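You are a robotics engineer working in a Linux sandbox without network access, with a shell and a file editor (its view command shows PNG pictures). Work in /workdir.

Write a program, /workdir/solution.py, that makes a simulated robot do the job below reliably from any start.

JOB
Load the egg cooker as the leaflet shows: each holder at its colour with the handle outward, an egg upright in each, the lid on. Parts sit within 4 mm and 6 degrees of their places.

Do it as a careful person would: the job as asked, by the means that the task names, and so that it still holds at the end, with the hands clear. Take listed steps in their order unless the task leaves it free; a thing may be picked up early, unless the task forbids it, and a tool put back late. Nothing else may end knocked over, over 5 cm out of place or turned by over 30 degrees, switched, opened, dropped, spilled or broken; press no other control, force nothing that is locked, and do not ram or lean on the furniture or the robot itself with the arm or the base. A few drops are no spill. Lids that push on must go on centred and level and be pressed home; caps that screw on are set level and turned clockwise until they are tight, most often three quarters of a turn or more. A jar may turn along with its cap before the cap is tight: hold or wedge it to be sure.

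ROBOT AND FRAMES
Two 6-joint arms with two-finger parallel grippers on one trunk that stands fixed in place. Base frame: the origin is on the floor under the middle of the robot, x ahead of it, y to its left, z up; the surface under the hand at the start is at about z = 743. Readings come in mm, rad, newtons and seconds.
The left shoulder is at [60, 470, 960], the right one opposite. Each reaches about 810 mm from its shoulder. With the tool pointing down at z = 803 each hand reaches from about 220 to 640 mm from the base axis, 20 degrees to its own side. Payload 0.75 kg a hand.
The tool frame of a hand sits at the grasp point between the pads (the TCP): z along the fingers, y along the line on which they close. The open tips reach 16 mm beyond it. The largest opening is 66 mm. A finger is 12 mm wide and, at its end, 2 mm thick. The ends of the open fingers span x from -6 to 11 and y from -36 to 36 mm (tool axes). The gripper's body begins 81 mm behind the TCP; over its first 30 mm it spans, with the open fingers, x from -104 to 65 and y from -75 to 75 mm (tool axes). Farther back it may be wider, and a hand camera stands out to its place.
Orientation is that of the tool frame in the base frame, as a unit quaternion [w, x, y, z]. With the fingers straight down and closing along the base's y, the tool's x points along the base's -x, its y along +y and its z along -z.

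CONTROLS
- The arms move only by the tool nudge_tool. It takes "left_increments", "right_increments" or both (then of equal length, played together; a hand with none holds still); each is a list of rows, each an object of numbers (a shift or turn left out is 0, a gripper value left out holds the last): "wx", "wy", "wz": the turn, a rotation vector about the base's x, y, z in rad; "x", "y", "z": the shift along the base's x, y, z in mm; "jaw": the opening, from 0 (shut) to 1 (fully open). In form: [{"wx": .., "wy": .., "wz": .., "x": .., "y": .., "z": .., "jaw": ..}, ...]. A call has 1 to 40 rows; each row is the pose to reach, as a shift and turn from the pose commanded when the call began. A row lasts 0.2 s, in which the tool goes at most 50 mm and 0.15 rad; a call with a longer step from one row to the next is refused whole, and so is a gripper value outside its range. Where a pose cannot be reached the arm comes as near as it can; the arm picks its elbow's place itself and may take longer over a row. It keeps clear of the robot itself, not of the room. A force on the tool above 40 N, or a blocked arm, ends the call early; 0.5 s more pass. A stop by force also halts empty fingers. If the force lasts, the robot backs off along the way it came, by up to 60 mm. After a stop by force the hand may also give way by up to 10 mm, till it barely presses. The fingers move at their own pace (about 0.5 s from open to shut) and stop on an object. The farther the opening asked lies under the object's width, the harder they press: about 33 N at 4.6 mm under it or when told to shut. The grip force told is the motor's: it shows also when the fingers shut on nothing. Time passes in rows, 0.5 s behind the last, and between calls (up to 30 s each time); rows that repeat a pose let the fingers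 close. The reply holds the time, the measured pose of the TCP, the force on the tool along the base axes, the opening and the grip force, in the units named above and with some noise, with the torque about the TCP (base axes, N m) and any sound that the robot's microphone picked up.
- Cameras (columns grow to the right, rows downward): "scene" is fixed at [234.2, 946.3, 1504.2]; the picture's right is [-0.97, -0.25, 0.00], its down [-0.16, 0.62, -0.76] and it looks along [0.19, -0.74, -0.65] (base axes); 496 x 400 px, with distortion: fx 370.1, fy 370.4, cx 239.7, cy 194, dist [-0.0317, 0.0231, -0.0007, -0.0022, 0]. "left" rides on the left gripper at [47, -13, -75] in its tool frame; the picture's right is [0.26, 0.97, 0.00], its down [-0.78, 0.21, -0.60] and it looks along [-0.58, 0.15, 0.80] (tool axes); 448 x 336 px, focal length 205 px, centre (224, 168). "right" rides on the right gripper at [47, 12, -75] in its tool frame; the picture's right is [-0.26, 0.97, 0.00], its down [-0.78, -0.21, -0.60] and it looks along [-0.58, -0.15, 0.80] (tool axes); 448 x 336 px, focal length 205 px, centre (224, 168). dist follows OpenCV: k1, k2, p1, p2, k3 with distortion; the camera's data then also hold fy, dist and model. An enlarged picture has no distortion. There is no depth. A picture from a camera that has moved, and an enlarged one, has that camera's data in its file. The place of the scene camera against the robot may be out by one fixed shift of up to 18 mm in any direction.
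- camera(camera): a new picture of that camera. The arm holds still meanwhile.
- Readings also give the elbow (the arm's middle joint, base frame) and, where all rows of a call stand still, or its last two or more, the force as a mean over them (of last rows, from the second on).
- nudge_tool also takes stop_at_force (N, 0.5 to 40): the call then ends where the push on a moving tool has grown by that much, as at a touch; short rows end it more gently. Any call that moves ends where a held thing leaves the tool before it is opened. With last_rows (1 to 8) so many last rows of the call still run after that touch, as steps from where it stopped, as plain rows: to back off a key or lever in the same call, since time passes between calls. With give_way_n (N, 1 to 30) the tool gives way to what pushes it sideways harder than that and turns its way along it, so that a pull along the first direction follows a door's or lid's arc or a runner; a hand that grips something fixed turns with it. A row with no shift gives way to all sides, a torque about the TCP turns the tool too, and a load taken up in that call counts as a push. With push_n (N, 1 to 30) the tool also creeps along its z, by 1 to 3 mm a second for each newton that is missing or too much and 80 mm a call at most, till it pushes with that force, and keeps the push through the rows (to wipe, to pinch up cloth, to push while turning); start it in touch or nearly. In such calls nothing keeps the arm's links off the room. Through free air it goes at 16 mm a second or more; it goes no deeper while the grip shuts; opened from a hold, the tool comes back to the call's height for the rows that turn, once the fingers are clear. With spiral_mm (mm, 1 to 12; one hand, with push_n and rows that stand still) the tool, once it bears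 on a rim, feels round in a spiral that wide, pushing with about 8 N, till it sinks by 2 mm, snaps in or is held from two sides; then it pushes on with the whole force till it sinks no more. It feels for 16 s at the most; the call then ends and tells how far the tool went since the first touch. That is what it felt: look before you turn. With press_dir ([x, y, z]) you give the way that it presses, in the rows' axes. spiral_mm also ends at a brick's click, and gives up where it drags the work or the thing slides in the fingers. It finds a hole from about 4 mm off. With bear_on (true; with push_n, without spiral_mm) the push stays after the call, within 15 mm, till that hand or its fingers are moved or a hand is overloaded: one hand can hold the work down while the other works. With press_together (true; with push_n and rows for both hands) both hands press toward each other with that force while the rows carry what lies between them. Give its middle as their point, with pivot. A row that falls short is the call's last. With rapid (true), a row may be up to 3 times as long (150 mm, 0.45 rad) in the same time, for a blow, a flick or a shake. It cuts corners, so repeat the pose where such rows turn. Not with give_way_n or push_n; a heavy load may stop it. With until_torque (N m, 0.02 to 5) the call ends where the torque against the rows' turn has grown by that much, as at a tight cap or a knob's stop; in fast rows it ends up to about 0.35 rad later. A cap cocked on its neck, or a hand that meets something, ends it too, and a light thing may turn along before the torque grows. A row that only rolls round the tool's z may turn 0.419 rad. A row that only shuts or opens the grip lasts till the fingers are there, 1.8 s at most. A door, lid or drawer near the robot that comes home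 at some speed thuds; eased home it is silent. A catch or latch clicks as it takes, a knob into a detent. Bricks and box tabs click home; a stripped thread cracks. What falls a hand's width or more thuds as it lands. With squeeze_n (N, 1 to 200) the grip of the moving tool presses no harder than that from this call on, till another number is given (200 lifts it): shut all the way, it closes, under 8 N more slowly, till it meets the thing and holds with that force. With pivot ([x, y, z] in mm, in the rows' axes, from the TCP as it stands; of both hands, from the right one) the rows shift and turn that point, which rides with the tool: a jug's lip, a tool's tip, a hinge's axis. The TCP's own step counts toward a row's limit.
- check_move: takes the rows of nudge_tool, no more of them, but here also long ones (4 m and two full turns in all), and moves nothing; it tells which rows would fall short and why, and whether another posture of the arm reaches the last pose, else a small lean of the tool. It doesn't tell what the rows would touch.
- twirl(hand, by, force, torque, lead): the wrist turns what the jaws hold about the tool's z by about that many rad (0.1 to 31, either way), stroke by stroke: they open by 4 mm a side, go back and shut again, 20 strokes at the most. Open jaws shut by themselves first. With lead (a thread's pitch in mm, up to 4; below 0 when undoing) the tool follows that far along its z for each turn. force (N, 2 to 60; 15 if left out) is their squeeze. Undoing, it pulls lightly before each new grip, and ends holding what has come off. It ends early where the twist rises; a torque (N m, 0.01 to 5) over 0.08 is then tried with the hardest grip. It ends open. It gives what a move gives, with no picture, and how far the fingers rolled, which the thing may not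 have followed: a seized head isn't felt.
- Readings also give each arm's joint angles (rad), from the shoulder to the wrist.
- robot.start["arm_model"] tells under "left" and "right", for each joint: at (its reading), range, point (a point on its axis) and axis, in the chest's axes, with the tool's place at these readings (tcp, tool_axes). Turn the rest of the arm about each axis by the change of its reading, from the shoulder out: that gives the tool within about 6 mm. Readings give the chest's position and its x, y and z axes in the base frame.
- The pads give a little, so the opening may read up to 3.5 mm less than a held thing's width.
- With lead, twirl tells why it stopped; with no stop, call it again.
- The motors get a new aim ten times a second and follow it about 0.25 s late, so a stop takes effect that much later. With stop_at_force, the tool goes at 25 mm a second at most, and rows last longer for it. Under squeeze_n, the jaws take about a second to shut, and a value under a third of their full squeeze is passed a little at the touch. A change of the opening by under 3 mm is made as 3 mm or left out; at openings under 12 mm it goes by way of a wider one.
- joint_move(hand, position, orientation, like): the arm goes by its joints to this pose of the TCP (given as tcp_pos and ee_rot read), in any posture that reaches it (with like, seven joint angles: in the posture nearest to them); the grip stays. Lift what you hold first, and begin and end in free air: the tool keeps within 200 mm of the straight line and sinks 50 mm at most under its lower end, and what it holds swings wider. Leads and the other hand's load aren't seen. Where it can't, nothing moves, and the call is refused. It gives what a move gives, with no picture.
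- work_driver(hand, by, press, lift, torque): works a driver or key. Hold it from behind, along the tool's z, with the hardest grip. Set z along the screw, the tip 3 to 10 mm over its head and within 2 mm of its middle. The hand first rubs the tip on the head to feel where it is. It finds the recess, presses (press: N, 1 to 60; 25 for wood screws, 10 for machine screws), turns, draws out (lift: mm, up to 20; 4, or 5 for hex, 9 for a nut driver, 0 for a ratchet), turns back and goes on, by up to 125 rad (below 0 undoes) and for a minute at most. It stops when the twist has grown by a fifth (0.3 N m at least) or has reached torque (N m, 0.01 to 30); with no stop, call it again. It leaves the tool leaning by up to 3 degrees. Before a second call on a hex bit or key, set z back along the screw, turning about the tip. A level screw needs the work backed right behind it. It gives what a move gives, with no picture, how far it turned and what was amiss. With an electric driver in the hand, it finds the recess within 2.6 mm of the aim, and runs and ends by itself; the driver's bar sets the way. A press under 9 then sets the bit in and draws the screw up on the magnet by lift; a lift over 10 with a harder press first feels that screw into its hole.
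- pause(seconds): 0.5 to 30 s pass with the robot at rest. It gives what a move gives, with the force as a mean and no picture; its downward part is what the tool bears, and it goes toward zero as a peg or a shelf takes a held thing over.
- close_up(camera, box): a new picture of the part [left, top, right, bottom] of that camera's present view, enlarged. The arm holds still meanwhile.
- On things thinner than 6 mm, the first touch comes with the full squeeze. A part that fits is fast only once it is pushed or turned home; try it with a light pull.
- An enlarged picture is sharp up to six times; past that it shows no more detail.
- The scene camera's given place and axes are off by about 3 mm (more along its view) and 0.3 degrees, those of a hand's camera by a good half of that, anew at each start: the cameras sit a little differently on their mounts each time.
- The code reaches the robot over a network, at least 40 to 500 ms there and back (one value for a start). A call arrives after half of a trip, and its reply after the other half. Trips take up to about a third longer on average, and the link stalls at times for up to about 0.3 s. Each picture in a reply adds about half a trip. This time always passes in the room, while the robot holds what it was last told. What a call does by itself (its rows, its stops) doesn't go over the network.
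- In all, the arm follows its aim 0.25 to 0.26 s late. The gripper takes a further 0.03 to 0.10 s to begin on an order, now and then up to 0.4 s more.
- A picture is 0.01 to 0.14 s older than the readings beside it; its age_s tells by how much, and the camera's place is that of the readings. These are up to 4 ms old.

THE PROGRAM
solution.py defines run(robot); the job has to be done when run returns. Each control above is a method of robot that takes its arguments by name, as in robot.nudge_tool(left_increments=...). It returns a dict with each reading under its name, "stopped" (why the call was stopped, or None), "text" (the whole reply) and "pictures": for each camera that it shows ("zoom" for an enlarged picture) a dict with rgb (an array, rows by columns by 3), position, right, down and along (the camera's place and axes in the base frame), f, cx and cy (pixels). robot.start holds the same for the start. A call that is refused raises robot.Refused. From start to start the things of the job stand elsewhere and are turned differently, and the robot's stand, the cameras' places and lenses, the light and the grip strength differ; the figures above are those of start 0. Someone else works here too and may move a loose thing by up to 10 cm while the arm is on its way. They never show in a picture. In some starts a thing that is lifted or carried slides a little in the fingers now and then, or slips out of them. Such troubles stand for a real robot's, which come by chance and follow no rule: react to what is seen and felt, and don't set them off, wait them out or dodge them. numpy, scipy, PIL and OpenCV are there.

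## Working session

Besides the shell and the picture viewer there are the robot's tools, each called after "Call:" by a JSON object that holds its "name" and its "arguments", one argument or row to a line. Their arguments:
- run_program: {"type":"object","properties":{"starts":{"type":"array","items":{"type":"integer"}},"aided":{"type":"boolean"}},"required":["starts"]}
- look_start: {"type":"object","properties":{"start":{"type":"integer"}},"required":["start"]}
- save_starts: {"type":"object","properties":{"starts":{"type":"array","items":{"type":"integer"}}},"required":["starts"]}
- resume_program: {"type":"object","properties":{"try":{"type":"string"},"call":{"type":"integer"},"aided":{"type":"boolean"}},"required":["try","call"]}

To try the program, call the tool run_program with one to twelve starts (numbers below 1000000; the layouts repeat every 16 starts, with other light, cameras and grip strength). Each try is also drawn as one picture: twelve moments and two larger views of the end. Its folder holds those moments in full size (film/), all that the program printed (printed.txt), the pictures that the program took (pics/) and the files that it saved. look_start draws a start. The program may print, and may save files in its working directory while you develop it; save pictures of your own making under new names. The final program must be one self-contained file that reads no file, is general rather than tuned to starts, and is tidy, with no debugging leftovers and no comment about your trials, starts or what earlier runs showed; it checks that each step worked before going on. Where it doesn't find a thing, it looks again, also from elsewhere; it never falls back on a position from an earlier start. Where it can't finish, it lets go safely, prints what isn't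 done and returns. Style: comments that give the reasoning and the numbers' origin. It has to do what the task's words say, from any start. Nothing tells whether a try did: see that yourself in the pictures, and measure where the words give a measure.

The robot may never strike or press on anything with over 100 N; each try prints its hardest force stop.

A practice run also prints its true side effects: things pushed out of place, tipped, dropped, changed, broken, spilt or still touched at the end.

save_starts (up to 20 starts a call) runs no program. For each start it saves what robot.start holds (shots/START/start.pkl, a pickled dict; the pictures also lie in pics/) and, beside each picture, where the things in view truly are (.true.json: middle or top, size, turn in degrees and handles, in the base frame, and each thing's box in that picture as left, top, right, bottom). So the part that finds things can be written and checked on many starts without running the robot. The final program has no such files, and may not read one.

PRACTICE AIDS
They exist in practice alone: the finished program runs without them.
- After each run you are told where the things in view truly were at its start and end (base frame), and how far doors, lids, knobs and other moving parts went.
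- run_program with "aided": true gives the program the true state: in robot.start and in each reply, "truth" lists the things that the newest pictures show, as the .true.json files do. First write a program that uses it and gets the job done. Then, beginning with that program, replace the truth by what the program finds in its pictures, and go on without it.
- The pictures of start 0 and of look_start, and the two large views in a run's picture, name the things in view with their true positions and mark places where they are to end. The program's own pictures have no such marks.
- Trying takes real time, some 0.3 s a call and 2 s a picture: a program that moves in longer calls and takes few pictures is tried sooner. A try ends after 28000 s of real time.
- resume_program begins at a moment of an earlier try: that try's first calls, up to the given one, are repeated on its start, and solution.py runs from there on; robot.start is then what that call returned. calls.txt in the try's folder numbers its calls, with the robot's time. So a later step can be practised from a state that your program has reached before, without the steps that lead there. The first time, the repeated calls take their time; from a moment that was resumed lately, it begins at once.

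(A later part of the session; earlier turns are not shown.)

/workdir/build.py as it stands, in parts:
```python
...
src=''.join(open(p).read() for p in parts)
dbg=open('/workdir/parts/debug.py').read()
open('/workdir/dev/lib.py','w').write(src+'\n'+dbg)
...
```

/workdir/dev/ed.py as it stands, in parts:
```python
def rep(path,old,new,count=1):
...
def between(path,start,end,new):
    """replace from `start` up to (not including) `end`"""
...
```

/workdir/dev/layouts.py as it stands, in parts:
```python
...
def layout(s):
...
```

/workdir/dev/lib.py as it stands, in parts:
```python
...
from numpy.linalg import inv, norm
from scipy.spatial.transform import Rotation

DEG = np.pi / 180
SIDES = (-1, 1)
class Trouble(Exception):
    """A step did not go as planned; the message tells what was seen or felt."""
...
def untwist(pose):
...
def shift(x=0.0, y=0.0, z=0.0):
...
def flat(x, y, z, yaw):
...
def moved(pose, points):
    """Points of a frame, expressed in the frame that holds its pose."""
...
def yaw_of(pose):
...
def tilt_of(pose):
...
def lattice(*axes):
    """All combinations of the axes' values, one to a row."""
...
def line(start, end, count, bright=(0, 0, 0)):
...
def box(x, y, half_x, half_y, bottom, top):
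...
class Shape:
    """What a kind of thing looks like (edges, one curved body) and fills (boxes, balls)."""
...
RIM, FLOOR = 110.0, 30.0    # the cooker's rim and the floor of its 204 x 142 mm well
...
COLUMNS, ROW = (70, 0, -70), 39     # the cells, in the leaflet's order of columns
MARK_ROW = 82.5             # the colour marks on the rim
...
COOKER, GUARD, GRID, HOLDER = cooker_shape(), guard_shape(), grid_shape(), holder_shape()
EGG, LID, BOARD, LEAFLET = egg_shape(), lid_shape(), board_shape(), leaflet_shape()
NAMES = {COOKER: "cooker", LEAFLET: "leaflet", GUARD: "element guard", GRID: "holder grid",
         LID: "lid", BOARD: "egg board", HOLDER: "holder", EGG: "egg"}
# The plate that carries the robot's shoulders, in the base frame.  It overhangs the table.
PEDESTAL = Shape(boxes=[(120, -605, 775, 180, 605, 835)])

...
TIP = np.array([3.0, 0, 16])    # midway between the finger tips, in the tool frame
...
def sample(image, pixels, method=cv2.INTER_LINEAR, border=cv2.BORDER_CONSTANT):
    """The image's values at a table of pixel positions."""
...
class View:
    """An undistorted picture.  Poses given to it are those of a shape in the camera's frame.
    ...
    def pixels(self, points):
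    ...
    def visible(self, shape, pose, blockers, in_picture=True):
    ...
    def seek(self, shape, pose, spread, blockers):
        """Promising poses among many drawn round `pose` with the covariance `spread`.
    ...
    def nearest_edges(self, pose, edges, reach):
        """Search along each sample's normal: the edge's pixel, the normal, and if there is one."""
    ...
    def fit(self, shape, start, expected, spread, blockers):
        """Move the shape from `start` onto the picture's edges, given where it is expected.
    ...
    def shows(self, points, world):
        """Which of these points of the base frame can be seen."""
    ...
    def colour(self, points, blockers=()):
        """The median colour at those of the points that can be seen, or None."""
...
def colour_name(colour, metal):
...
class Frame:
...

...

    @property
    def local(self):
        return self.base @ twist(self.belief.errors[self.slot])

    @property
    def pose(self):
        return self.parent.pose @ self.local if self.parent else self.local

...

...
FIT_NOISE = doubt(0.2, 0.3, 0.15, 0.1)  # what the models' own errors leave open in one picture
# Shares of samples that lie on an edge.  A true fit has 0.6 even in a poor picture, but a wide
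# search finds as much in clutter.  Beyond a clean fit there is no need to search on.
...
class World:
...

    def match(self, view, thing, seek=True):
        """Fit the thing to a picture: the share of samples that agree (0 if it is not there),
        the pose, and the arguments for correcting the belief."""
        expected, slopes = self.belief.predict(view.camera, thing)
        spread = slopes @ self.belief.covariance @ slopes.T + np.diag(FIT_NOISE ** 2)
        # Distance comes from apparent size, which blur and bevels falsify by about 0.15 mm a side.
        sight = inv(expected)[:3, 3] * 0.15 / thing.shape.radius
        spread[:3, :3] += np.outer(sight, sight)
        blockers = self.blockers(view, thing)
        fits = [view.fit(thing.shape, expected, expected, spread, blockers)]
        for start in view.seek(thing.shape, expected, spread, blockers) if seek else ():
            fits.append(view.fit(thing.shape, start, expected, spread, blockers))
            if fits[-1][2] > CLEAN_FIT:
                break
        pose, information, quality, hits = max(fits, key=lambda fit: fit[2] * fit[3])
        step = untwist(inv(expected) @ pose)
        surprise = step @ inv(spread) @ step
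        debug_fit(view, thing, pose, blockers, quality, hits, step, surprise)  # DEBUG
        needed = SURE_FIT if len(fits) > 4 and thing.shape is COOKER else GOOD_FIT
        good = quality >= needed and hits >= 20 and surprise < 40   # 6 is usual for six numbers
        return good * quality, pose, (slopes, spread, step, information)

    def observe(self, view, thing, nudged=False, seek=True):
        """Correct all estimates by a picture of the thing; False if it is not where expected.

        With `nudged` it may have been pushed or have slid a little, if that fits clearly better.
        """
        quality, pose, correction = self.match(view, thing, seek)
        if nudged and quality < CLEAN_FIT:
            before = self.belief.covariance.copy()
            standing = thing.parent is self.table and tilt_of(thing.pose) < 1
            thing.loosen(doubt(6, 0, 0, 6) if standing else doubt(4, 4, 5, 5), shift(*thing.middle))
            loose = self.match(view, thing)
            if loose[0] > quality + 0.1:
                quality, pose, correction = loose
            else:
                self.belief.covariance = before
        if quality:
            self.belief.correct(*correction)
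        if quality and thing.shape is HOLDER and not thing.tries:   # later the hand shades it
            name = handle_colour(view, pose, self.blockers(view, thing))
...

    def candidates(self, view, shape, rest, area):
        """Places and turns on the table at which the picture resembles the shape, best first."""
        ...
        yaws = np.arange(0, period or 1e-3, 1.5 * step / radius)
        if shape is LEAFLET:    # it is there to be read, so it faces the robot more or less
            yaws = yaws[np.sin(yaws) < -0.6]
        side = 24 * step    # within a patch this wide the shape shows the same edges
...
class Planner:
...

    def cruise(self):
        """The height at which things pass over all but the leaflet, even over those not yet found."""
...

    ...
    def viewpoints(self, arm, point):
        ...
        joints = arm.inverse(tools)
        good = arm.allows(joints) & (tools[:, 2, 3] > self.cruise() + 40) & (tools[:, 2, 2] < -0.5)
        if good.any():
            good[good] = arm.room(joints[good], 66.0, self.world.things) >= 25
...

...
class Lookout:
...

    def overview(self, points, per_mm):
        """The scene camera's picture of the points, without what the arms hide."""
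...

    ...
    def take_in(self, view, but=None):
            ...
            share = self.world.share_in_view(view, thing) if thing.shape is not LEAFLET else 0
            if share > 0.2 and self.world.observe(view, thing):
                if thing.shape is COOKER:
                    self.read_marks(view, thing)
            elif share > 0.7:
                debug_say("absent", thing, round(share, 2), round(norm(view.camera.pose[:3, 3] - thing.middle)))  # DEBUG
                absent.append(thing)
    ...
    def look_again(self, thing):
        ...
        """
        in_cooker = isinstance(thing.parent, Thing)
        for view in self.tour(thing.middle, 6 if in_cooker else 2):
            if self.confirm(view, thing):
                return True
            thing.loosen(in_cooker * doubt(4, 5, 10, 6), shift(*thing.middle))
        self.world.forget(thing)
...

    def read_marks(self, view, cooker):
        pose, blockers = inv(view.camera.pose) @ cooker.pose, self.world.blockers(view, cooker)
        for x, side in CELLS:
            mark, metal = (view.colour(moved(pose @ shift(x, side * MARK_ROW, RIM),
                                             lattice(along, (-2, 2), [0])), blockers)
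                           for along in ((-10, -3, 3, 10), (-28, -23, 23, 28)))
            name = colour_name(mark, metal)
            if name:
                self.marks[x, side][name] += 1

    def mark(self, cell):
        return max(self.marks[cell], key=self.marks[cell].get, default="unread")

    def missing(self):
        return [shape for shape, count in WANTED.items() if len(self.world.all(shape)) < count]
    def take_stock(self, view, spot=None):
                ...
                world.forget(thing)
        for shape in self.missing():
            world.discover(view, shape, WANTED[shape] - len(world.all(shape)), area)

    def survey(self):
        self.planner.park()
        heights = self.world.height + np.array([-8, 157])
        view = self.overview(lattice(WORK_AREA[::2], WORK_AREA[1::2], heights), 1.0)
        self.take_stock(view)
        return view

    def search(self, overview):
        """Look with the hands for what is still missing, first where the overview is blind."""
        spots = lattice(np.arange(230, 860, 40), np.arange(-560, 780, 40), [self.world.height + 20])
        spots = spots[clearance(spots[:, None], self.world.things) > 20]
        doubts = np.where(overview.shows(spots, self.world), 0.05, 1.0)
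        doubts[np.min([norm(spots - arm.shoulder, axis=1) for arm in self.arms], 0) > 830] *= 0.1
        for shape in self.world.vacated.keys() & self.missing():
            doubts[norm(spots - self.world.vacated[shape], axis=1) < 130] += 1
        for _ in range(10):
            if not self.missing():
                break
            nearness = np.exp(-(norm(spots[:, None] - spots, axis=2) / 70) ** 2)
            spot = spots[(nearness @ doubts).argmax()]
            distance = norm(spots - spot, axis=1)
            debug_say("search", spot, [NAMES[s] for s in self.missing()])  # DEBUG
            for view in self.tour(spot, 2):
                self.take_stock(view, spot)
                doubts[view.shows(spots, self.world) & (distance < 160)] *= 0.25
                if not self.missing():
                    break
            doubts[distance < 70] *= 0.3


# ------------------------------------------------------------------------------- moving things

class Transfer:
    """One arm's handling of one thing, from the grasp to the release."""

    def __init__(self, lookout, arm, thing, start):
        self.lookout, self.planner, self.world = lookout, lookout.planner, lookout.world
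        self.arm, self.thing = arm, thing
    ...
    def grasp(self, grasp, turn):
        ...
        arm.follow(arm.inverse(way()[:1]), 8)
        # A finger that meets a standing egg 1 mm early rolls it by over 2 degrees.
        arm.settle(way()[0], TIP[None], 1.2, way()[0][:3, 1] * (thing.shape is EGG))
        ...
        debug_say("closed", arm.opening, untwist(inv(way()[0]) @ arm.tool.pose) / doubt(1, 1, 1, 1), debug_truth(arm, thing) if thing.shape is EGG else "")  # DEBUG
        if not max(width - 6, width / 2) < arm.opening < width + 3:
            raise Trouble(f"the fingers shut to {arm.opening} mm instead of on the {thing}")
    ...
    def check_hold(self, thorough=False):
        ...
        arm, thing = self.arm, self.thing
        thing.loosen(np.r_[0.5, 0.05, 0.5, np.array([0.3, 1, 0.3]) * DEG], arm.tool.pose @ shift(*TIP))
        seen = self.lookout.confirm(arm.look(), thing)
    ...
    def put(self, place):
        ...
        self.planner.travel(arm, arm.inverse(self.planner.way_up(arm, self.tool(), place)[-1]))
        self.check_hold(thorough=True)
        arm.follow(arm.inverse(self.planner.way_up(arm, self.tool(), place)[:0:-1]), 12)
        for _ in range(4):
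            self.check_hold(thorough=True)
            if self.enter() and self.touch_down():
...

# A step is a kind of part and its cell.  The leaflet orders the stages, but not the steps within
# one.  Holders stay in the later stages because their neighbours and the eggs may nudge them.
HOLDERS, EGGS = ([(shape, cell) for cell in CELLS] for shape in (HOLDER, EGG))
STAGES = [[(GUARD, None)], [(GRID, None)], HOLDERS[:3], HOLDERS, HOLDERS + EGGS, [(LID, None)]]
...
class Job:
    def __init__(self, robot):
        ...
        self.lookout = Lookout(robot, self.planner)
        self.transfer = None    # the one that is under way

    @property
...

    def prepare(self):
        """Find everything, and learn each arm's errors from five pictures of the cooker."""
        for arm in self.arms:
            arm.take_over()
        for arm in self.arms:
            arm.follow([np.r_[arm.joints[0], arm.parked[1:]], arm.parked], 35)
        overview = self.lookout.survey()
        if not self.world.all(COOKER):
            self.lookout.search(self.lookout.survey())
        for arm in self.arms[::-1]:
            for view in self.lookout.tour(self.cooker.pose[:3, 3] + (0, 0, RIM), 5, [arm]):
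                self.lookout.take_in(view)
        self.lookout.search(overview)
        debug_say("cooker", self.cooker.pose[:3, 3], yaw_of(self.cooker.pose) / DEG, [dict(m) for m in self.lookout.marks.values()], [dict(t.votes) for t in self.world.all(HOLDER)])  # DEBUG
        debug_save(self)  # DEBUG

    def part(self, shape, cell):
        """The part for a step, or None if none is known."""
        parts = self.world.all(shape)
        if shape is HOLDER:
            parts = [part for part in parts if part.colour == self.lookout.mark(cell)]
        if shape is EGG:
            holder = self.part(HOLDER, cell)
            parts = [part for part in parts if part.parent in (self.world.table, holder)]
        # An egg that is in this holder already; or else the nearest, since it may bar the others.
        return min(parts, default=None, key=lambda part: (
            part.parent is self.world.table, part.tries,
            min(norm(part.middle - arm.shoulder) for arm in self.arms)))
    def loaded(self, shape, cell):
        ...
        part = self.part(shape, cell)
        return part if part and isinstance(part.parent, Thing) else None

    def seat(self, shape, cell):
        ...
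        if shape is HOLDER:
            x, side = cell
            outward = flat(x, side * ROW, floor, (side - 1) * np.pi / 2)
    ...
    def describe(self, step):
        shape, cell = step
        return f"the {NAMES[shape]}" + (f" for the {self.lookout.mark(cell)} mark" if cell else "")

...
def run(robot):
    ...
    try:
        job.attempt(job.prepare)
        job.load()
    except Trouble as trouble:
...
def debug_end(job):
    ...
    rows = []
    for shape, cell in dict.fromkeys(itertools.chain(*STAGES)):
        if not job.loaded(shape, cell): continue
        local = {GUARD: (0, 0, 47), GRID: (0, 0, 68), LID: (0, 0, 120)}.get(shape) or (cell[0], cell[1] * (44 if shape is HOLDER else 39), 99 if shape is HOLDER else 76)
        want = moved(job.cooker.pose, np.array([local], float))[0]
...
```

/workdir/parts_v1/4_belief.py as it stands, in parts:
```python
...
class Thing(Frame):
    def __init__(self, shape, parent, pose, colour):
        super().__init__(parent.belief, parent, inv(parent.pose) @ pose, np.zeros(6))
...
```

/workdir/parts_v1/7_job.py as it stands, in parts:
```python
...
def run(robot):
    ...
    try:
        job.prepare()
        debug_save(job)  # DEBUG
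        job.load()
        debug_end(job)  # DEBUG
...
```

View /workdir/v/m.jpg

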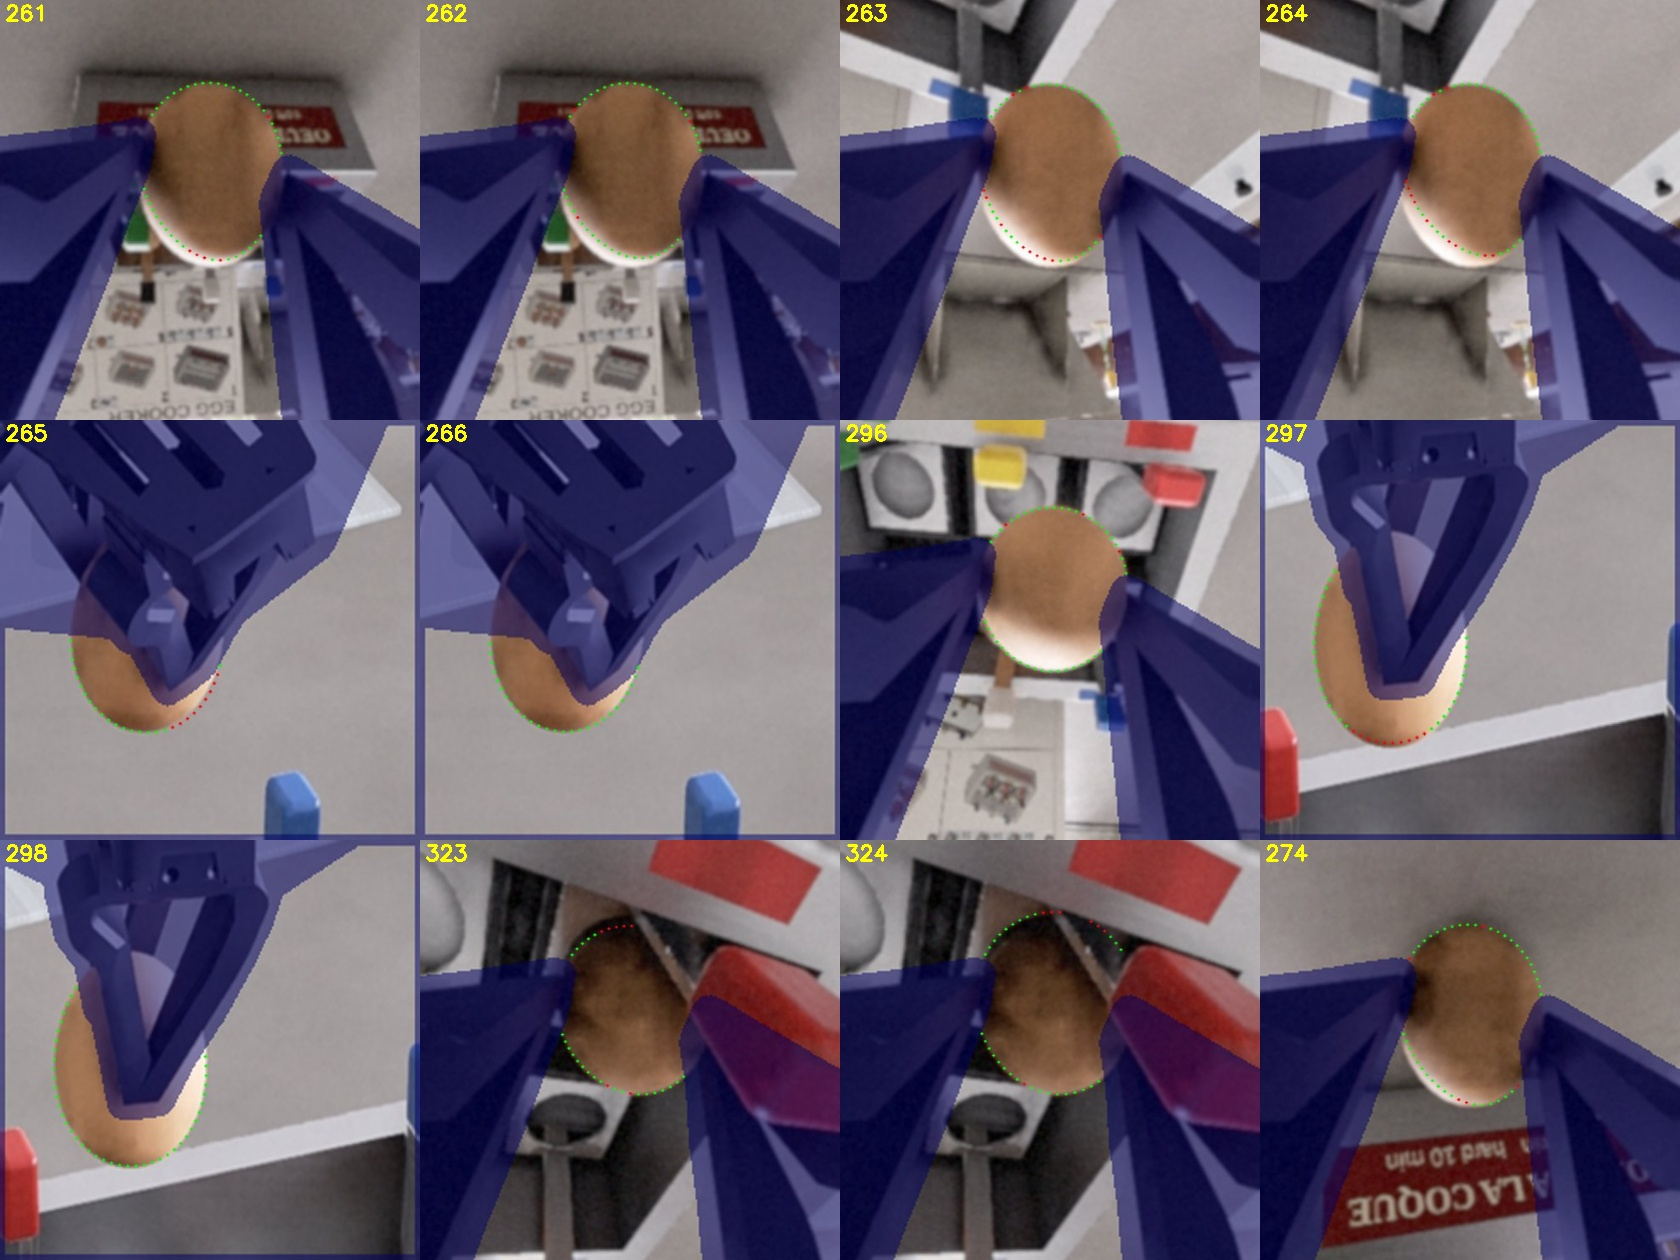

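```bash
cd /workdir && cp dev/lib.py dev/lib_old.py && cat > /tmp/e.py <<'EOF'
import sys; sys.path.insert(0,'/workdir/dev')
from ed import *
between('3_vision.py','    def nearest_edges(','    def fit(','''    def nearest_edges(self, pose, edges, reach):
        """Search along each sample's normal: the edge's pixel, the normal, and if there is one."""
        places, normals, signs = self.normals(pose, edges)
        offsets = np.arange(-reach - 3, reach + 3.01, 0.5)
        track = places[:, None] + offsets[:, None] * normals[:, None]
        sideways = (normals[:, ::-1] * (-1, 1))[:, None]
        left, middle, right = (sample(self.image, track + k * sideways, cv2.INTER_CUBIC,
                                      cv2.BORDER_REPLICATE) for k in (-1.5, 0, 1.5))
        profile = (left + middle + right) / 3
        slope = profile[:, 2:] - profile[:, :-2]
        strength = np.where(signs[:, None] == 0, np.sqrt((slope ** 2).mean(2)),
                            slope.mean(2) * signs[:, None])
        before, here, after = strength[:, 4:-6], strength[:, 5:-5], strength[:, 6:-4]
        askew = np.sqrt(((right - left)[:, 6:-6] ** 2).mean(2)) / 3
        # The share of the slope that is left 2.5 pixels away tells shading from an outline.
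        soft = ((slope[:, :-10] + slope[:, 10:]) * slope[:, 5:-5]).mean(2) / (2 * here ** 2 + 1e-6)
        sharp = np.abs(here) * np.clip(1 - soft / 0.6, 0, 1) ** 2
        # A peak of over 2 grey levels a pixel that runs within about 30 degrees of the edge.
        peak = (here > before) & (here >= after) & (here > 2) & (askew < 0.6 * here) & (sharp > 0)
        merit = peak * sharp ** 0.5 * np.exp(-(offsets[6:-6] / reach) ** 2)
        best = np.arange(len(edges)), merit.argmax(1)
        bend = np.minimum(before[best] - 2 * here[best] + after[best], -1e-6)
        offset = offsets[6:-6][best[1]] + np.clip(0.25 * (before[best] - after[best]) / bend, -1, 1)
        return places + offset[:, None] * normals, normals, peak[best]

''')
EOF
python3 /tmp/e.py; python3 build.py lib; cat > dev/off15.py <<'EOF'
import sys,glob,pickle,cv2,numpy as np
import lib,lib_old
from lib import *
def load(f,L):
    d=pickle.load(open(f,'rb'));v=object.__new__(L.View)
    v.image=np.float32(cv2.imdecode(d['image'],-1));v.free=cv2.imdecode(d['free'],-1);v.focal=d['focal'];v.centre=d['centre'];v.fields={}
    S={n:s for s,n in L.NAMES.items()}
    return d,v,[(S[n],p) for n,p in d['blockers']]
for run in ['022_start3','022_start4','022_start8','026_start2']:
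    fs=sorted(glob.glob(f'../runs/{run}/egg*.pkl'))
    out={}
    for L in (lib_old,lib):
        groups=[];last=None;Q=[]
        for f in fs:
            d,v,b=load(f,L)
            if d['name']=='scene': continue
            if not d['held']: last=None;continue
            if last is None: last=inv(d['cam'])@d['prior'];groups.append([])
            spread=np.diag(doubt(2,2,4,1)**2)
            p,I,q,h=v.fit(L.EGG,last,last,spread,b)
            e=v.visible(L.EGG,last,[]);pl,n,_=v.normals(last,e)
            groups[-1].append(((v.pixels(moved(p,e[:,:3]))-pl)*n).sum(1));Q.append(q)
        dev=[np.abs(x).max() for g in groups for x in g]
        var=[np.ptp([np.sqrt((x**2).mean()) for x in g]) for g in groups]
        print(run,L.__name__,len(Q),'q',np.round(np.percentile(Q,[5,25,50])*100),'dev px',np.percentile(dev,[50,75,95,100]),'var',np.percentile(var,[50,90,100]))
EOF
cd dev; export OMP_NUM_THREADS=1; python3 off15.py & python3 replay.py -q ../runs/022_start{0,3,5,8} | grep -v '^    \[{' ; wait
```

```text
022_start3 lib_old 18 q [73. 85. 95.] dev px [ 2.   3.  10.  10.3] var [0.4 3.7 5.5]
022_start3 lib 18 q [82. 86. 96.] dev px [ 1.9  3.  10.  10.3] var [0.3 3.7 5.5]
022_start4 lib_old 37 q [76. 86. 95.] dev px [2.7 3.6 4.6 5.1] var [0.3 0.7 1.5]
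022_start4 lib 37 q [76. 85. 98.] dev px [2.7 3.6 4.5 4.8] var [0.3 0.7 0.8]
022_start8 lib_old 48 q [77. 86. 97.] dev px [2.1 2.9 7.  8.5] var [0.2 1.2 1.3]
022_start8 lib 48 q [77. 88. 95.] dev px [2.2 2.9 7.  8.5] var [0.2 1.2 1.3]
     absent egg 1.0 552
     absent element guard 0.86 562
     absent element guard 1.0 615
../runs/022_start0 ['holder'] offset [ 1.8 -2.6  0.4] scatter [1.2 1.2 0.4] [-0.5 -0.   0.4  1.6 -1.2  0.3 -1.2 -2.5  0.7] [ 0.4  0.4 -0.4 -0.6 -0.   0.1  0.4 -1.4 -0.5]
     absent red holder 0.81 664
../runs/022_start3 [] offset [4.6 0.3 1.4] scatter [1.3 0.7 0.2] [-0.7  0.1  0.3  2.2 -0.6 -2.1  2.3 -1.2  1. ] [ 0.6  0.1 -0.4 -1.2 -0.7  2.1  1.7 -0.4 -0.6]
../runs/022_start5 [] offset [6.5 2.6 0.5] scatter [1.1 0.5 0.4] [-0.4 -0.1 -0.5  2.  -3.  -2.2 -5.5  0.7 -0.1] [-0.4  0.2 -0.1  0.7  0.2 -3.7  4.5  3.6  0.3]
../runs/022_start8 [] offset [0.3 3.  1.3] scatter [0.8 0.5 0.4] [-0.1 -0.3 -0.1  0.8 -0.2  2.4 -2.2  1.6  0.6] [-0.5 -0.1 -0.7  2.   1.5 -0.2  3.3  0.3  0. ]Traceback (most recent call last):
  File "/workdir/dev/off15.py", line 25, in <module>
    print(run,L.__name__,len(Q),'q',np.round(np.percentile(Q,[5,25,50])*100),'dev px',np.percentile(dev,[50,75,95,100]),'var',np.percentile(var,[50,90,100]))
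                                             ~~~~~~~~~~~~~^^^^^^^^^^^^^
    return _quantile_unchecked(
        a, q, axis, out, overwrite_input, method, keepdims, weights)
    return _ureduce(a,
                    func=_quantile_ureduce_func,
    ...<5 lines>...
                    overwrite_input=overwrite_input,
                    method=method)
    r = func(a, **kwargs)
    result = _quantile(arr,
                       quantiles=q,
    ...<2 lines>...
                       out=out,
                       weights=wgt)
    slices_having_nans = np.isnan(arr[-1, ...])
                                  ~~~^^^^^^^^^
IndexError: index -1 is out of bounds for axis 0 with size 0
```

```bash
cd /workdir && grep -E "saved" runs/027_start3/log.txt | sed -n 17,28p | tr '\n' ';'; cat > dev/off16.py <<'EOF'
from replay import *
import lib,lib_old,re
sys.path.insert(0,'/workdir');from mont import mont
DBG.update(screen=True)
run='../runs/027_start3'
def pics(run):
    calls=[l.split() for l in open(run+'/calls.txt') if l.split()[-1] in('camera','close_up')]
    fs=[f for f in sorted(glob.glob(run+'/pics/*.png'),key=lambda f:int(os.path.basename(f).split('_')[0])) if not os.path.basename(f).startswith('000')]
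    assert len(calls)==len(fs),(len(calls),len(fs))
    return [(float(c[1]),f) for c,f in zip(calls,fs)]
if __name__=='__main__':
  P=pics(run)
  n=[int(a) for a,t in re.findall(r'saved (\d+) t = ([\d.]+)',open(run+'/log.txt').read()) if abs(float(t)-1461)<2][0]
  job=debug_load(f'{run}/job{n:02d}.pkl');arm=job.arms[0];G=GRASPS[EGG]
  g=np.argmin([norm(np.r_[np.arcsin(p[2,:2])/DEG-(-23.4,12),moved(p,TIP)[0]-(-1.2,-.6,27.2)]) for p in G.poses])
  pose=inv(G.poses[g]@arm.camera.local);ims=[]
  for L in (lib_old,lib):
    for t,f in [x for x in P if 1501<x[0]<1524 and 'left' in x[1]][::2][:4]:
        p=pic(f);v=L.View(p['rgb'],arm.camera.focal,arm.camera.centre,arm.camera);arm.hide(v,42)
        q=v.fit(EGG,pose,pose,np.diag(doubt(1.5,1.5,2,1)**2),[])
        print(t,q[2],untwist(inv(pose)@q[0])/doubt(1,1,1,1));ims.append(overlay(v,[(EGG,q[0],[])])[100:450,270:620])
  mont(ims,'../v/m.jpg',4)
EOF
cd dev; python3 off16.py
```

```text
saved 16 t = 1386.6;saved 17 t = 1460.8;saved 18 t = 1772.3;saved 19 t = 2036.9;saved 20 t = 2142.8;saved 21 t = 2548.6;saved 22 t = 2582.2;1502.6 0.8409090909090909 [ 0.4 -0.5  0.1  1.8  0.1  0. ]
1508.1 0.7954545454545454 [ 1.  -0.7 -0.4  1.3  0.2  0. ]
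1512.6 0.7954545454545454 [ 1.  -0.7 -0.4  1.4  0.3  0. ]
1518.0 0.7906976744186046 [ 0.2 -1.   0.   1.4 -0.1  0. ]
1502.6 0.8409090909090909 [ 0.4 -0.5  0.   1.8  0.2  0. ]
1508.1 0.7954545454545454 [ 1.  -0.7 -0.4  1.3  0.2  0. ]
1512.6 0.8181818181818182 [ 1.  -0.6 -0.4  1.5  0.3  0. ]
1518.0 0.7906976744186046 [ 0.2 -1.   0.   1.4 -0.1  0. ]
```

View /workdir/v/m.jpg

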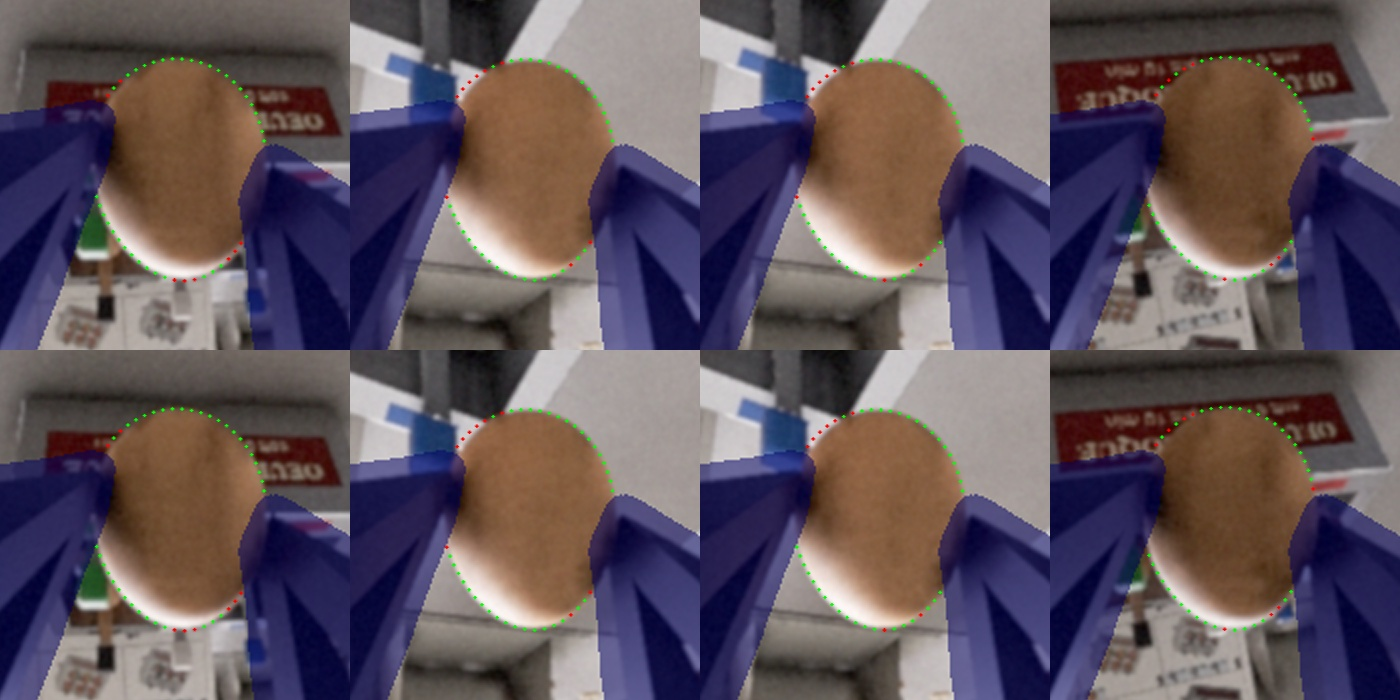

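```bash
cd /workdir && cat > /tmp/e.py <<'EOF'
import sys; sys.path.insert(0,'/workdir/dev')
from ed import *
between('4_belief.py','    def match(self','    def candidates(','''    def match(self, view, thing, seek=True):
        """Fit the thing to a picture.  Returns the fit's merit (0 if the thing is not there, 1 for
        a clean fit just where expected), the pose, and the arguments for correcting the belief."""
        expected, slopes = self.belief.predict(view.camera, thing)
        spread = slopes @ self.belief.covariance @ slopes.T + np.diag(FIT_NOISE ** 2)
        # Distance comes from apparent size, which blur and bevels falsify by about 0.15 mm a side.
        sight = inv(expected)[:3, 3] * 0.15 / thing.shape.radius
        spread[:3, :3] += np.outer(sight, sight)
        blockers, fits = self.blockers(view, thing), []
        restarts = view.seek(thing.shape, expected, spread, blockers) if seek else ()
        for start in itertools.chain([expected], restarts):
            pose, information, quality, hits = view.fit(thing.shape, start, expected, spread, blockers)
            step = untwist(inv(expected) @ pose)
            surprise = step @ inv(spread) @ step    # 6 is usual for six numbers
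            merit = quality ** 2 * np.exp(-surprise / 25)
            fits.append((merit * hits ** 0.5, merit, quality, hits, surprise, pose, step, information))
            if len(fits) > 1 and quality > CLEAN_FIT:
                break
        _, merit, quality, hits, surprise, pose, step, information = max(fits, key=lambda fit: fit[0])
        debug_fit(view, thing, pose, blockers, quality, hits, step, surprise)  # DEBUG
        needed = SURE_FIT if len(fits) > 4 and thing.shape is COOKER else GOOD_FIT
        good = quality >= needed and hits >= 20 and surprise < 40
        return good * merit, pose, (slopes, spread, step, information)

    def observe(self, view, thing, nudged=False, seek=True):
        """Correct all estimates by a picture of the thing; False if it is not where expected.

        With `nudged` it may have been pushed or have slid a little, if that fits clearly better.
        """
        merit, pose, correction = self.match(view, thing, seek)
        if nudged and merit < 0.6:
            before = self.belief.covariance.copy()
            if thing.parent is self.table and tilt_of(thing.pose) < 5 * DEG:
                thing.loosen(doubt(6, 0, 0, 6))
            elif thing.parent is self.table or thing.in_cooker:
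                thing.loosen(doubt(4, 4, 5, 5), shift(*thing.middle))
            else:
                thing.loosen(SLIDE, thing.parent.pose @ shift(*TIP))
            loose = self.match(view, thing)
            if merit < 0.6 * loose[0]:
                merit, pose, correction = loose
            else:
                self.belief.covariance = before
        if merit:
            self.belief.correct(*correction)
        if merit and thing.shape is HOLDER and not thing.tries:     # later the hand shades it
            name = handle_colour(view, pose, self.blockers(view, thing))
            thing.votes.update({name: view.focal / pose[2, 3]} if name else {})
        return merit > 0

''')
rep('4_belief.py','''# Shares of samples that lie''','''# How far a thing may slide, in the tool's axes: mainly along the pads and round the closing line.
SLIDE = np.array([3, 0.2, 3, 1.5 * DEG, 6 * DEG, 1 * DEG])
# Shares of samples that lie''')
rep('4_belief.py','''    @property
    def middle(self):''','''    @property
    def in_cooker(self):
        return isinstance(self.parent, Thing)

    @property
    def middle(self):''')
rep('4_belief.py','''        if shape is LEAFLET:    # it is there to be read, so it faces the robot more or less''','''        if shape in (LEAFLET, COOKER):      # their print faces the robot, more or less''')
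rep('4_belief.py','yaws = yaws[np.sin(yaws) < -0.6]','yaws = yaws[np.sin(yaws) < (-0.6 if shape is LEAFLET else 0)]')
rep('8_transfer.py','''        thing.loosen(np.r_[0.5, 0.05, 0.5, np.array([0.3, 1, 0.3]) * DEG], arm.tool.pose @ shift(*TIP))''','''        thing.loosen(SLIDE / 6, arm.tool.pose @ shift(*TIP))''')
between('8_transfer.py','        # A finger that meets a standing egg','        if not max(width - 6','''        for tries_left in (2, 1, 0):
            # A finger that meets a standing egg 1 mm early rolls it by over 2 degrees.
            arm.settle(way()[0], TIP[None], 1.2, way()[0][:3, 1] * (thing.shape is EGG))
            debug_say("at grasp", untwist(inv(way()[0]) @ arm.tool.pose) / doubt(1, 1, 1, 1))  # DEBUG
            arm.grip(0, squeeze_n=grasps.squeeze)
            debug_say("closed", arm.opening, untwist(inv(way()[0]) @ arm.tool.pose) / doubt(1, 1, 1, 1), debug_truth(arm, thing) if thing.shape is EGG else "")  # DEBUG
            # The arm may creep while the fingers shut, and leave them too near an edge.
            if norm((inv(way()[0]) @ arm.tool.pose)[:3:2, 3]) < 3.5 or not tries_left:
                break
            arm.grip(width + NARROW_GAP)
''')
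rep('8_transfer.py','''        self.check_hold(thorough=True)
        arm.follow(arm.inverse(self.planner.way_up(arm, self.tool(), place)[:0:-1]), 12)
''','''        self.check_hold(thorough=True)
        self.aim_at(place)
        arm.follow(arm.inverse(self.planner.way_up(arm, self.tool(), place)[:0:-1]), 12)
''')
# pedestal with the arms' bases
rep('2_shapes.py','''# The plate that carries the robot's shoulders, in the base frame.  It overhangs the table.
PEDESTAL = Shape(boxes=[(120, -605, 775, 180, 605, 835)])''','''# The robot's shoulders and the plate that carries them, which overhangs the table (base frame).
PEDESTAL = Shape(boxes=[box(75, 0, 105, 605, 775, 835)]
                 + [box(60, 470 * side, 70, 70, 835, 1030) for side in SIDES], spacing=200)''')
# lookout
between('7_look.py','CELLS = ','    def overview(','''CELLS = [(x, side) for side in SIDES for x in COLUMNS]
COLOURS = ("black", "white", "blue", "green", "yellow", "red")  # as the leaflet takes them
SPOTS = lattice(np.arange(230, 860, 40), np.arange(-560, 780, 40), [0])     # for searching


class Lookout:
    """Finds the things and keeps track of them, with the scene's and the hands' cameras."""

    def __init__(self, robot, planner):
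        self.planner, self.world, self.arms = planner, planner.world, planner.arms
        self.scene = Camera(robot, "scene", self.world.belief, None, doubt(10, 10, 0.3, 0.3))
        self.unseen = np.ones(len(SPOTS))   # the chance that a thing there has been overlooked

''')
rep('7_look.py','''            if share > 0.2 and self.world.observe(view, thing):
                if thing.shape is COOKER:
                    self.read_marks(view, thing)
            elif share > 0.7:
''','''            seen = share > 0.2 and self.world.observe(view, thing)
            per_mm = view.focal / norm(thing.middle - view.camera.pose[:3, 3])
            if not seen and share > 0.7 and per_mm > 0.4:
''')
rep('7_look.py','''        in_cooker = isinstance(thing.parent, Thing)
        for view in self.tour(thing.middle, 6 if in_cooker else 2):''','''        for view in self.tour(thing.middle, 6 if thing.in_cooker else 2):''')
rep('7_look.py','thing.loosen(in_cooker * doubt','thing.loosen(thing.in_cooker * doubt')
between('7_look.py','    def read_marks(','    def missing(','''    def read_marks(self, view, cooker):
        """The colours that a picture shows on the rim, as votes: [colour, cell]."""
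        pose, blockers = inv(view.camera.pose) @ cooker.pose, self.world.blockers(view, cooker)
        names = []
        for x, side in CELLS:
            mark, metal = (view.colour(moved(pose @ shift(x, side * MARK_ROW, RIM),
                                             lattice(along, (-2, 2), [0])), blockers)
                           for along in ((-10, -3, 3, 10), (-28, -23, 23, 28)))
            names.append(colour_name(mark, metal))
        return np.array([[name == colour for name in names] for colour in COLOURS])

''')
between('7_look.py','        for shape in self.missing():\n            world.discover',None,'''        for shape in self.missing():
            world.discover(view, shape, WANTED[shape] - len(world.all(shape)), area)
        plain = ((SPOTS[:, :2] - 30 > area[:2]) & (SPOTS[:, :2] + 30 < area[2:])).all(1)
        for corner in lattice((-25, 25), (-25, 25), [world.height + 10]):
            plain &= view.shows(SPOTS + corner, world)
        self.unseen[plain] *= 0.2

    def survey(self):
        self.planner.park()
        self.unseen[:] = 1
        heights = self.world.height + np.array([-8, 157])
        self.take_stock(self.overview(lattice(WORK_AREA[::2], WORK_AREA[1::2], heights), 1.0))

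    def likely_spots(self):
        """How likely each spot is to hold a missing thing, before any looking."""
        spots = SPOTS + (0, 0, self.world.height + 30)
        gaps = clearance(spots[:, None], self.world.things, 300)
        middle = np.mean([thing.middle for thing in self.world.things] + [spots.mean(0)], 0)
        chances = np.exp(-norm((spots - middle) / (300, 500, np.inf), axis=1) ** 2)
        hints = [self.world.vacated[shape] for shape in self.missing() if shape in self.world.vacated]
        hints += [board.middle for board in self.world.all(BOARD) if EGG in self.missing()]
        for hint in hints:
            chances += 8 * np.exp(-(norm(spots - hint, axis=1) / 130) ** 2)
        return chances * (gaps > 5)

    def search(self):
        """Look with the hands for what is still missing."""
        nearness = np.exp(-(norm(SPOTS[:, None] - SPOTS, axis=2) / 70) ** 2)
        for _ in range(14):
            if not self.missing():
                break
            best = (nearness @ (self.unseen * self.likely_spots())).argmax()
            spot = SPOTS[best] + (0, 0, self.world.height + 20)
            debug_say("search", spot, [NAMES[s] for s in self.missing()])  # DEBUG
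            self.unseen[nearness[best] > 0.4] *= 0.3    # even if no hand gets a view of it
            for view in self.tour(spot, 2):
                self.take_stock(view, spot)
                if not self.missing():
                    break

''')
rep('6_plan.py','''        good = arm.allows(joints) & (tools[:, 2, 3] > self.cruise() + 40) & (tools[:, 2, 2] < -0.5)
''','''        x, y, z = tools[:, :3, 3].T     # the hand stays over the table and away from its shoulder
        good = (arm.allows(joints) & (z > self.cruise() + 40) & (tools[:, 2, 2] < -0.5) & (x > 200)
                & (np.abs(y) < 680) & (norm(tools[:, :2, 3] - arm.shoulder[:2], axis=1) > 220))
''')
rep('6_plan.py','''    def cruise(self):''','''    def cruise(self):''')
# job: steps by colour
s=open('/workdir/parts/9_job.py').read()
s=s.replace('''# A step is a kind of part and its cell.''','''# A step is a kind of part and a colour.''').replace('[(shape, cell) for cell in CELLS]','[(shape, colour) for colour in COLOURS]')
s=s.replace('self.lookout.mark(cell)','colour').replace('x, side = cell','x, side = self.cells[colour]').replace(', cell)',', colour)').replace('if cell else','if colour else')
s=s.replace('part and isinstance(part.parent, Thing)','part and part.in_cooker')
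open('/workdir/parts/9_job.py','w').write(s)
rep('9_job.py','''        self.transfer = None    # the one that is under way
''','''        self.cells = {}         # colour: the cell at its mark
        self.transfer = None    # the one that is under way
''')
between('9_job.py','    def prepare(','    def part(','''    def prepare(self):
        """Swing the arms out of the view, high over all things, and find those."""
        for arm in self.arms:
            arm.take_over()
        for arm in self.arms:
            self.attempt(arm.follow, [np.r_[arm.joints[0], arm.parked[1:]], arm.parked], 35)
        self.attempt(self.lookout.survey)
        for _ in range(3):
            self.attempt(self.study_cooker)
            if self.cells:
                return self.attempt(self.lookout.search)
        raise Trouble("it is not known which holder goes where")

    def study_cooker(self):
        """Read the marks, and learn each arm's errors, from five pictures by each hand."""
        votes = np.zeros((6, 6))
        for arm in self.arms[::-1]:
            for view in self.lookout.tour(self.cooker.pose[:3, 3] + (0, 0, RIM), 5, [arm]):
                self.lookout.take_in(view)
                votes += self.lookout.read_marks(view, self.cooker)
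        pairs = linear_sum_assignment(votes, maximize=True)
        debug_say("cooker", self.cooker.pose[:3, 3], yaw_of(self.cooker.pose) / DEG, votes[pairs], pairs[1])  # DEBUG
        if np.count_nonzero(votes[pairs]) < 5:
            raise Trouble("the marks on the rim cannot be read")
        self.cells = {COLOURS[colour]: CELLS[cell] for colour, cell in zip(*pairs)}

''')
rep('9_job.py','''        self.lookout.search(self.lookout.survey())
''','''        self.lookout.survey()
        self.lookout.search()
''')
rep('9_job.py','''        job.attempt(job.prepare)
''','''        job.prepare()
        debug_save(job)  # DEBUG
''')
rep('1_geometry.py','from scipy.spatial','from scipy.optimize import linear_sum_assignment\nfrom scipy.spatial')
rep('debug.py','''    for shape, cell in dict.fromkeys(itertools.chain(*STAGES)):
        if not job.loaded(shape, cell): continue
''','''    for shape, colour in dict.fromkeys(itertools.chain(*STAGES)):
        if not job.loaded(shape, colour): continue
        cell = job.cells.get(colour)
''')
EOF
python3 /tmp/e.py; python3 build.py lib; ls shots; cat > dev/off17.py <<'EOF'
# cooker and leaflet poses from the start pictures
from lib import *
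import lib,json,sys
from layouts import layout
DBG.update(draw=False,screen=True,fit=False); lib.debug_say=lambda *a:None
class R: pass
out={}
for s in map(int,sys.argv[2:]):
    r=R();r.start=pickle.load(open(f'../shots/{s}/start.pkl','rb'));job=Job(r);p=r.start['pictures']['scene']
    K=np.array([[p['f'],0,p['cx']-.5],[0,p.get('fy',p['f']),p['cy']-.5],[0,0,1]]);K2=np.array([[2*p['f'],0,2*p['cx']-.5],[0,2*p['f'],2*p['cy']-.5],[0,0,1]])
    h,w=p['rgb'].shape[:2]
    m=cv2.initUndistortRectifyMap(K,np.array(p.get('dist',[0]*5),float),None,K2,(2*w,2*h),cv2.CV_32FC1)
    v=View(cv2.remap(np.uint8(p['rgb']),*m,cv2.INTER_CUBIC),2*p['f'],(2*p['cx'],2*p['cy']),job.lookout.scene)
    for a in job.arms: a.hide(v)
    T=layout(s);z=[t['centre'][2]-57 for t in T if t['name'].endswith('holder')][0]
    job.world.table.base=shift(z=z);job.world.table.fade(0,doubt(0,.5,0,0))
    for shape,area in ((COOKER,(400,0,700,330)),(LEAFLET,(550,-200,950,450))): job.world.discover(v,shape,1,area)
    out[s]={NAMES[t.shape]:t.pose for t in job.world.things};out[s]['z']=z
    print(s,[(str(t),t.pose[:2,3].round().tolist(),round(yaw_of(t.pose)/DEG)) for t in job.world.things],len(T))
pickle.dump(out,open(sys.argv[1],'wb'))
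EOF
cd dev; export OMP_NUM_THREADS=1; python3 off17.py /tmp/k1.pkl 0 1 2 3 4 5 6 7 > /tmp/a & python3 off17.py /tmp/k2.pkl 8 9 10 11 12 13 14 15 23 > /tmp/b; wait; cat /tmp/a /tmp/b
```

```text
0
1
10
1007
103
11
12
13
14
15
16
17
18
19
2
20
21
22
23
24
25
26
27
28
29
3
30
31
34
37
38
39
4
5
500007
55
6
7
71
8
87
9
0 [('cooker', [485.0, 84.0], -87), ('leaflet', [739.0, 111.0], -88)] 15
1 [('cooker', [488.0, 129.0], -77), ('leaflet', [750.0, 74.0], -81)] 15
2 [('cooker', [565.0, 145.0], -92), ('leaflet', [729.0, 41.0], -86)] 15
3 [('cooker', [526.0, 67.0], -82), ('leaflet', [693.0, -66.0], -79)] 15
4 [] 16
5 [('cooker', [523.0, 161.0], -92), ('leaflet', [757.0, 14.0], -85)] 15
6 [('cooker', [506.0, 125.0], -84), ('leaflet', [692.0, -21.0], -76)] 15
7 [('cooker', [598.0, 153.0], -93), ('leaflet', [828.0, 83.0], -96)] 15
8 [('leaflet', [700.0, 102.0], -81)] 16
9 [('cooker', [466.0, 220.0], -77), ('leaflet', [685.0, 278.0], -76)] 15
10 [('cooker', [562.0, 101.0], -103), ('leaflet', [720.0, -82.0], -102)] 16
11 [('cooker', [561.0, 117.0], -93)] 15
12 [('cooker', [559.0, 158.0], -94), ('leaflet', [733.0, 20.0], -80)] 15
13 [] 15
14 [('cooker', [540.0, 53.0], -91), ('leaflet', [725.0, -39.0], -99)] 16
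15 [('cooker', [527.0, 78.0], -90), ('leaflet', [773.0, 12.0], -96)] 16
23 [('cooker', [542.0, 205.0], -93), ('leaflet', [776.0, 137.0], -96)] 16
```

```bash
cd /workdir && python3 - <<'EOF'
import pickle
a=pickle.load(open('/tmp/k1.pkl','rb'));a.update(pickle.load(open('/tmp/k2.pkl','rb')));pickle.dump(a,open('/workdir/dev/cookers.pkl','wb'))
EOF
cat > dev/sim.py <<'EOF'
from lib import *
import lib,json,sys,time
from layouts import layout
DBG.update(draw=False,screen=True,fit=False); lib.debug_say=lambda *a:None
K=pickle.load(open('/workdir/dev/cookers.pkl','rb'))
K[3]['cooker']=flat(518,64,K[3]['z'],-82*DEG)
class R: pass
last={}
def dp(self, thing, taking, leaving, costs, places, target, arm, grasp): last.update(cost=costs.min(),take=taking.min(),leave=leaving[0].min(),n=len(places))
lib.debug_plan=dp
def make(s):
    r=R();r.start=pickle.load(open(f'/workdir/shots/{s}/start.pkl','rb'));job=Job(r);w=job.world;z=K[s]['z']
    w.table.base=shift(z=z)
    for a in job.arms: a.reading=a.parked.copy()
    c=K[s]['cooker'];c=flat(*c[:2,3],z,yaw_of(c));l=K[s].get('leaflet',c@shift(80,200));l=flat(*l[:2,3],z,yaw_of(l))
    w.things+=[Thing(COOKER,w.table,c),Thing(LEAFLET,w.table,l)]
    for t in layout(s):
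        shape=[k for k,n in NAMES.items() if n.split()[-1]==t['name'].split()[-1]][0]
        if shape is LEAFLET: continue
        p=flat(*t['centre'][:2],z,t['yaw']*DEG)
        if shape is HOLDER: p=p@shift(y=-5)
        if shape is EGG and t['centre'][2]>z+31: p=shift(z=6)@p
        th=Thing(shape,w.table,p);w.things.append(th)
        if shape is HOLDER: th.votes[t['name'].split()[0]]=1
    job.cells=dict(zip(COLOURS,[(x,side) for side in (1,-1) for x in COLUMNS]))
    return job
def bring(job,step,thing=None):
    thing=thing or job.part(*step);goal=job.goal(*step);out=''
    for _ in range(6):
        t=time.time()
        try: arm,g,turn,target=job.planner.first_leg(thing,job.place_of(thing,goal),goal)
        except Trouble: out+='NOWAY';break
        out+=f"{arm.side[0].upper()}{last['take']:.0f}" + (f"[{time.time()-t:.0f}s]" if time.time()-t>15 else '')
        thing.attach(target.parent,target.pose)
        if target is goal: out+=f">{last['leave']:.0f}";break
    thing.attach(goal.parent,goal.pose)
    return out
STEPS=list(dict.fromkeys(itertools.chain(*STAGES)))
if __name__=='__main__':
    for s in map(int,sys.argv[1:]):
        job=make(s);print(s,*[bring(job,st) for st in STEPS],flush=True)
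EOF
cd dev; export OMP_NUM_THREADS=1; timeout 560 python3 sim.py 3 7 9 10 11 > /tmp/a & timeout 560 python3 sim.py 12 14 15 23 6 > /tmp/b; wait; cat /tmp/a /tmp/b
```

```text
3 L0>0 L0>0 R0L0>7 R0L0>3 R0L0>1 R0>0 R0>0 R0L0>0 R0[16s]L0>5 R0L0>1 R0[16s]L0>3 NOWAY R0[16s]L0>1 R0[17s]L0>6 L0>0
7 L0>2 L3L0>0 R0L0>5 NOWAY R0L0>2 L0>0 L0>0 R0L0>0 R0[16s]L0>6 R0[16s]L0>1 R0[17s]L0>3 NOWAY R0[16s]L0>2 R2[15s]L0>10 L0>0
9 L0>0 L0>0 L0>0 L1L0>0 R0L0>0 L0>0 L0>0 L8L0>0 R0[18s]L0>3 R0L0>1 R0[17s]L0>3 R0[16s]L0>3 R0L0>1 R3L0>3 L0>0
10 L0>2 L2>0 R0L0>5 R1L0>3 R0L0>2 R0>0 R0L0>0 R0L0>0 R0[16s]L0>3 R0[17s]L0>1 R0[17s]L0>3 R0[17s]L0>11 R0[18s]L0>2 R1[18s]L0>10 L0>0
12 L0>0 L2>0 L0L0>3 R1L0>1 R0L0>1 L0>0 L0>0 R0L0>0 R0[16s]L0>3 R0L0>1 R0[18s]L0>3 R0[18s]L0>4 R0L0>1 R1[17s]L0>4 L0>0
14 L0>0 L2>0 R0>9 R0L0>3 R0L0>2 R0>0 R0>0 R0L0>0 R0[17s]L0>8 R0[18s]L0>2 R0[17s]L0>6 NOWAY R0[17s]L0>3 R1[17s]L0>10 L0>0
15 L0>0 L0>0 R0L0>8 NOWAY R0L0>1 R0>0 L0>0 R0L0>0 R0L0>3 R0[17s]L0>1 R0[17s]L0>3 NOWAY R0[17s]L0>1 R0[17s]L0>6 L0>0
23 L0>0 L2>0 R0L0>1 NOWAY L0>0 L0>0 L0>0 R0L0>0 R0[18s]L0>3 R0L0>1 R0[19s]L0>3 R0[17s]L0>4 R1[19s]L0>1 R1[19s]L0>4 L0>0
```

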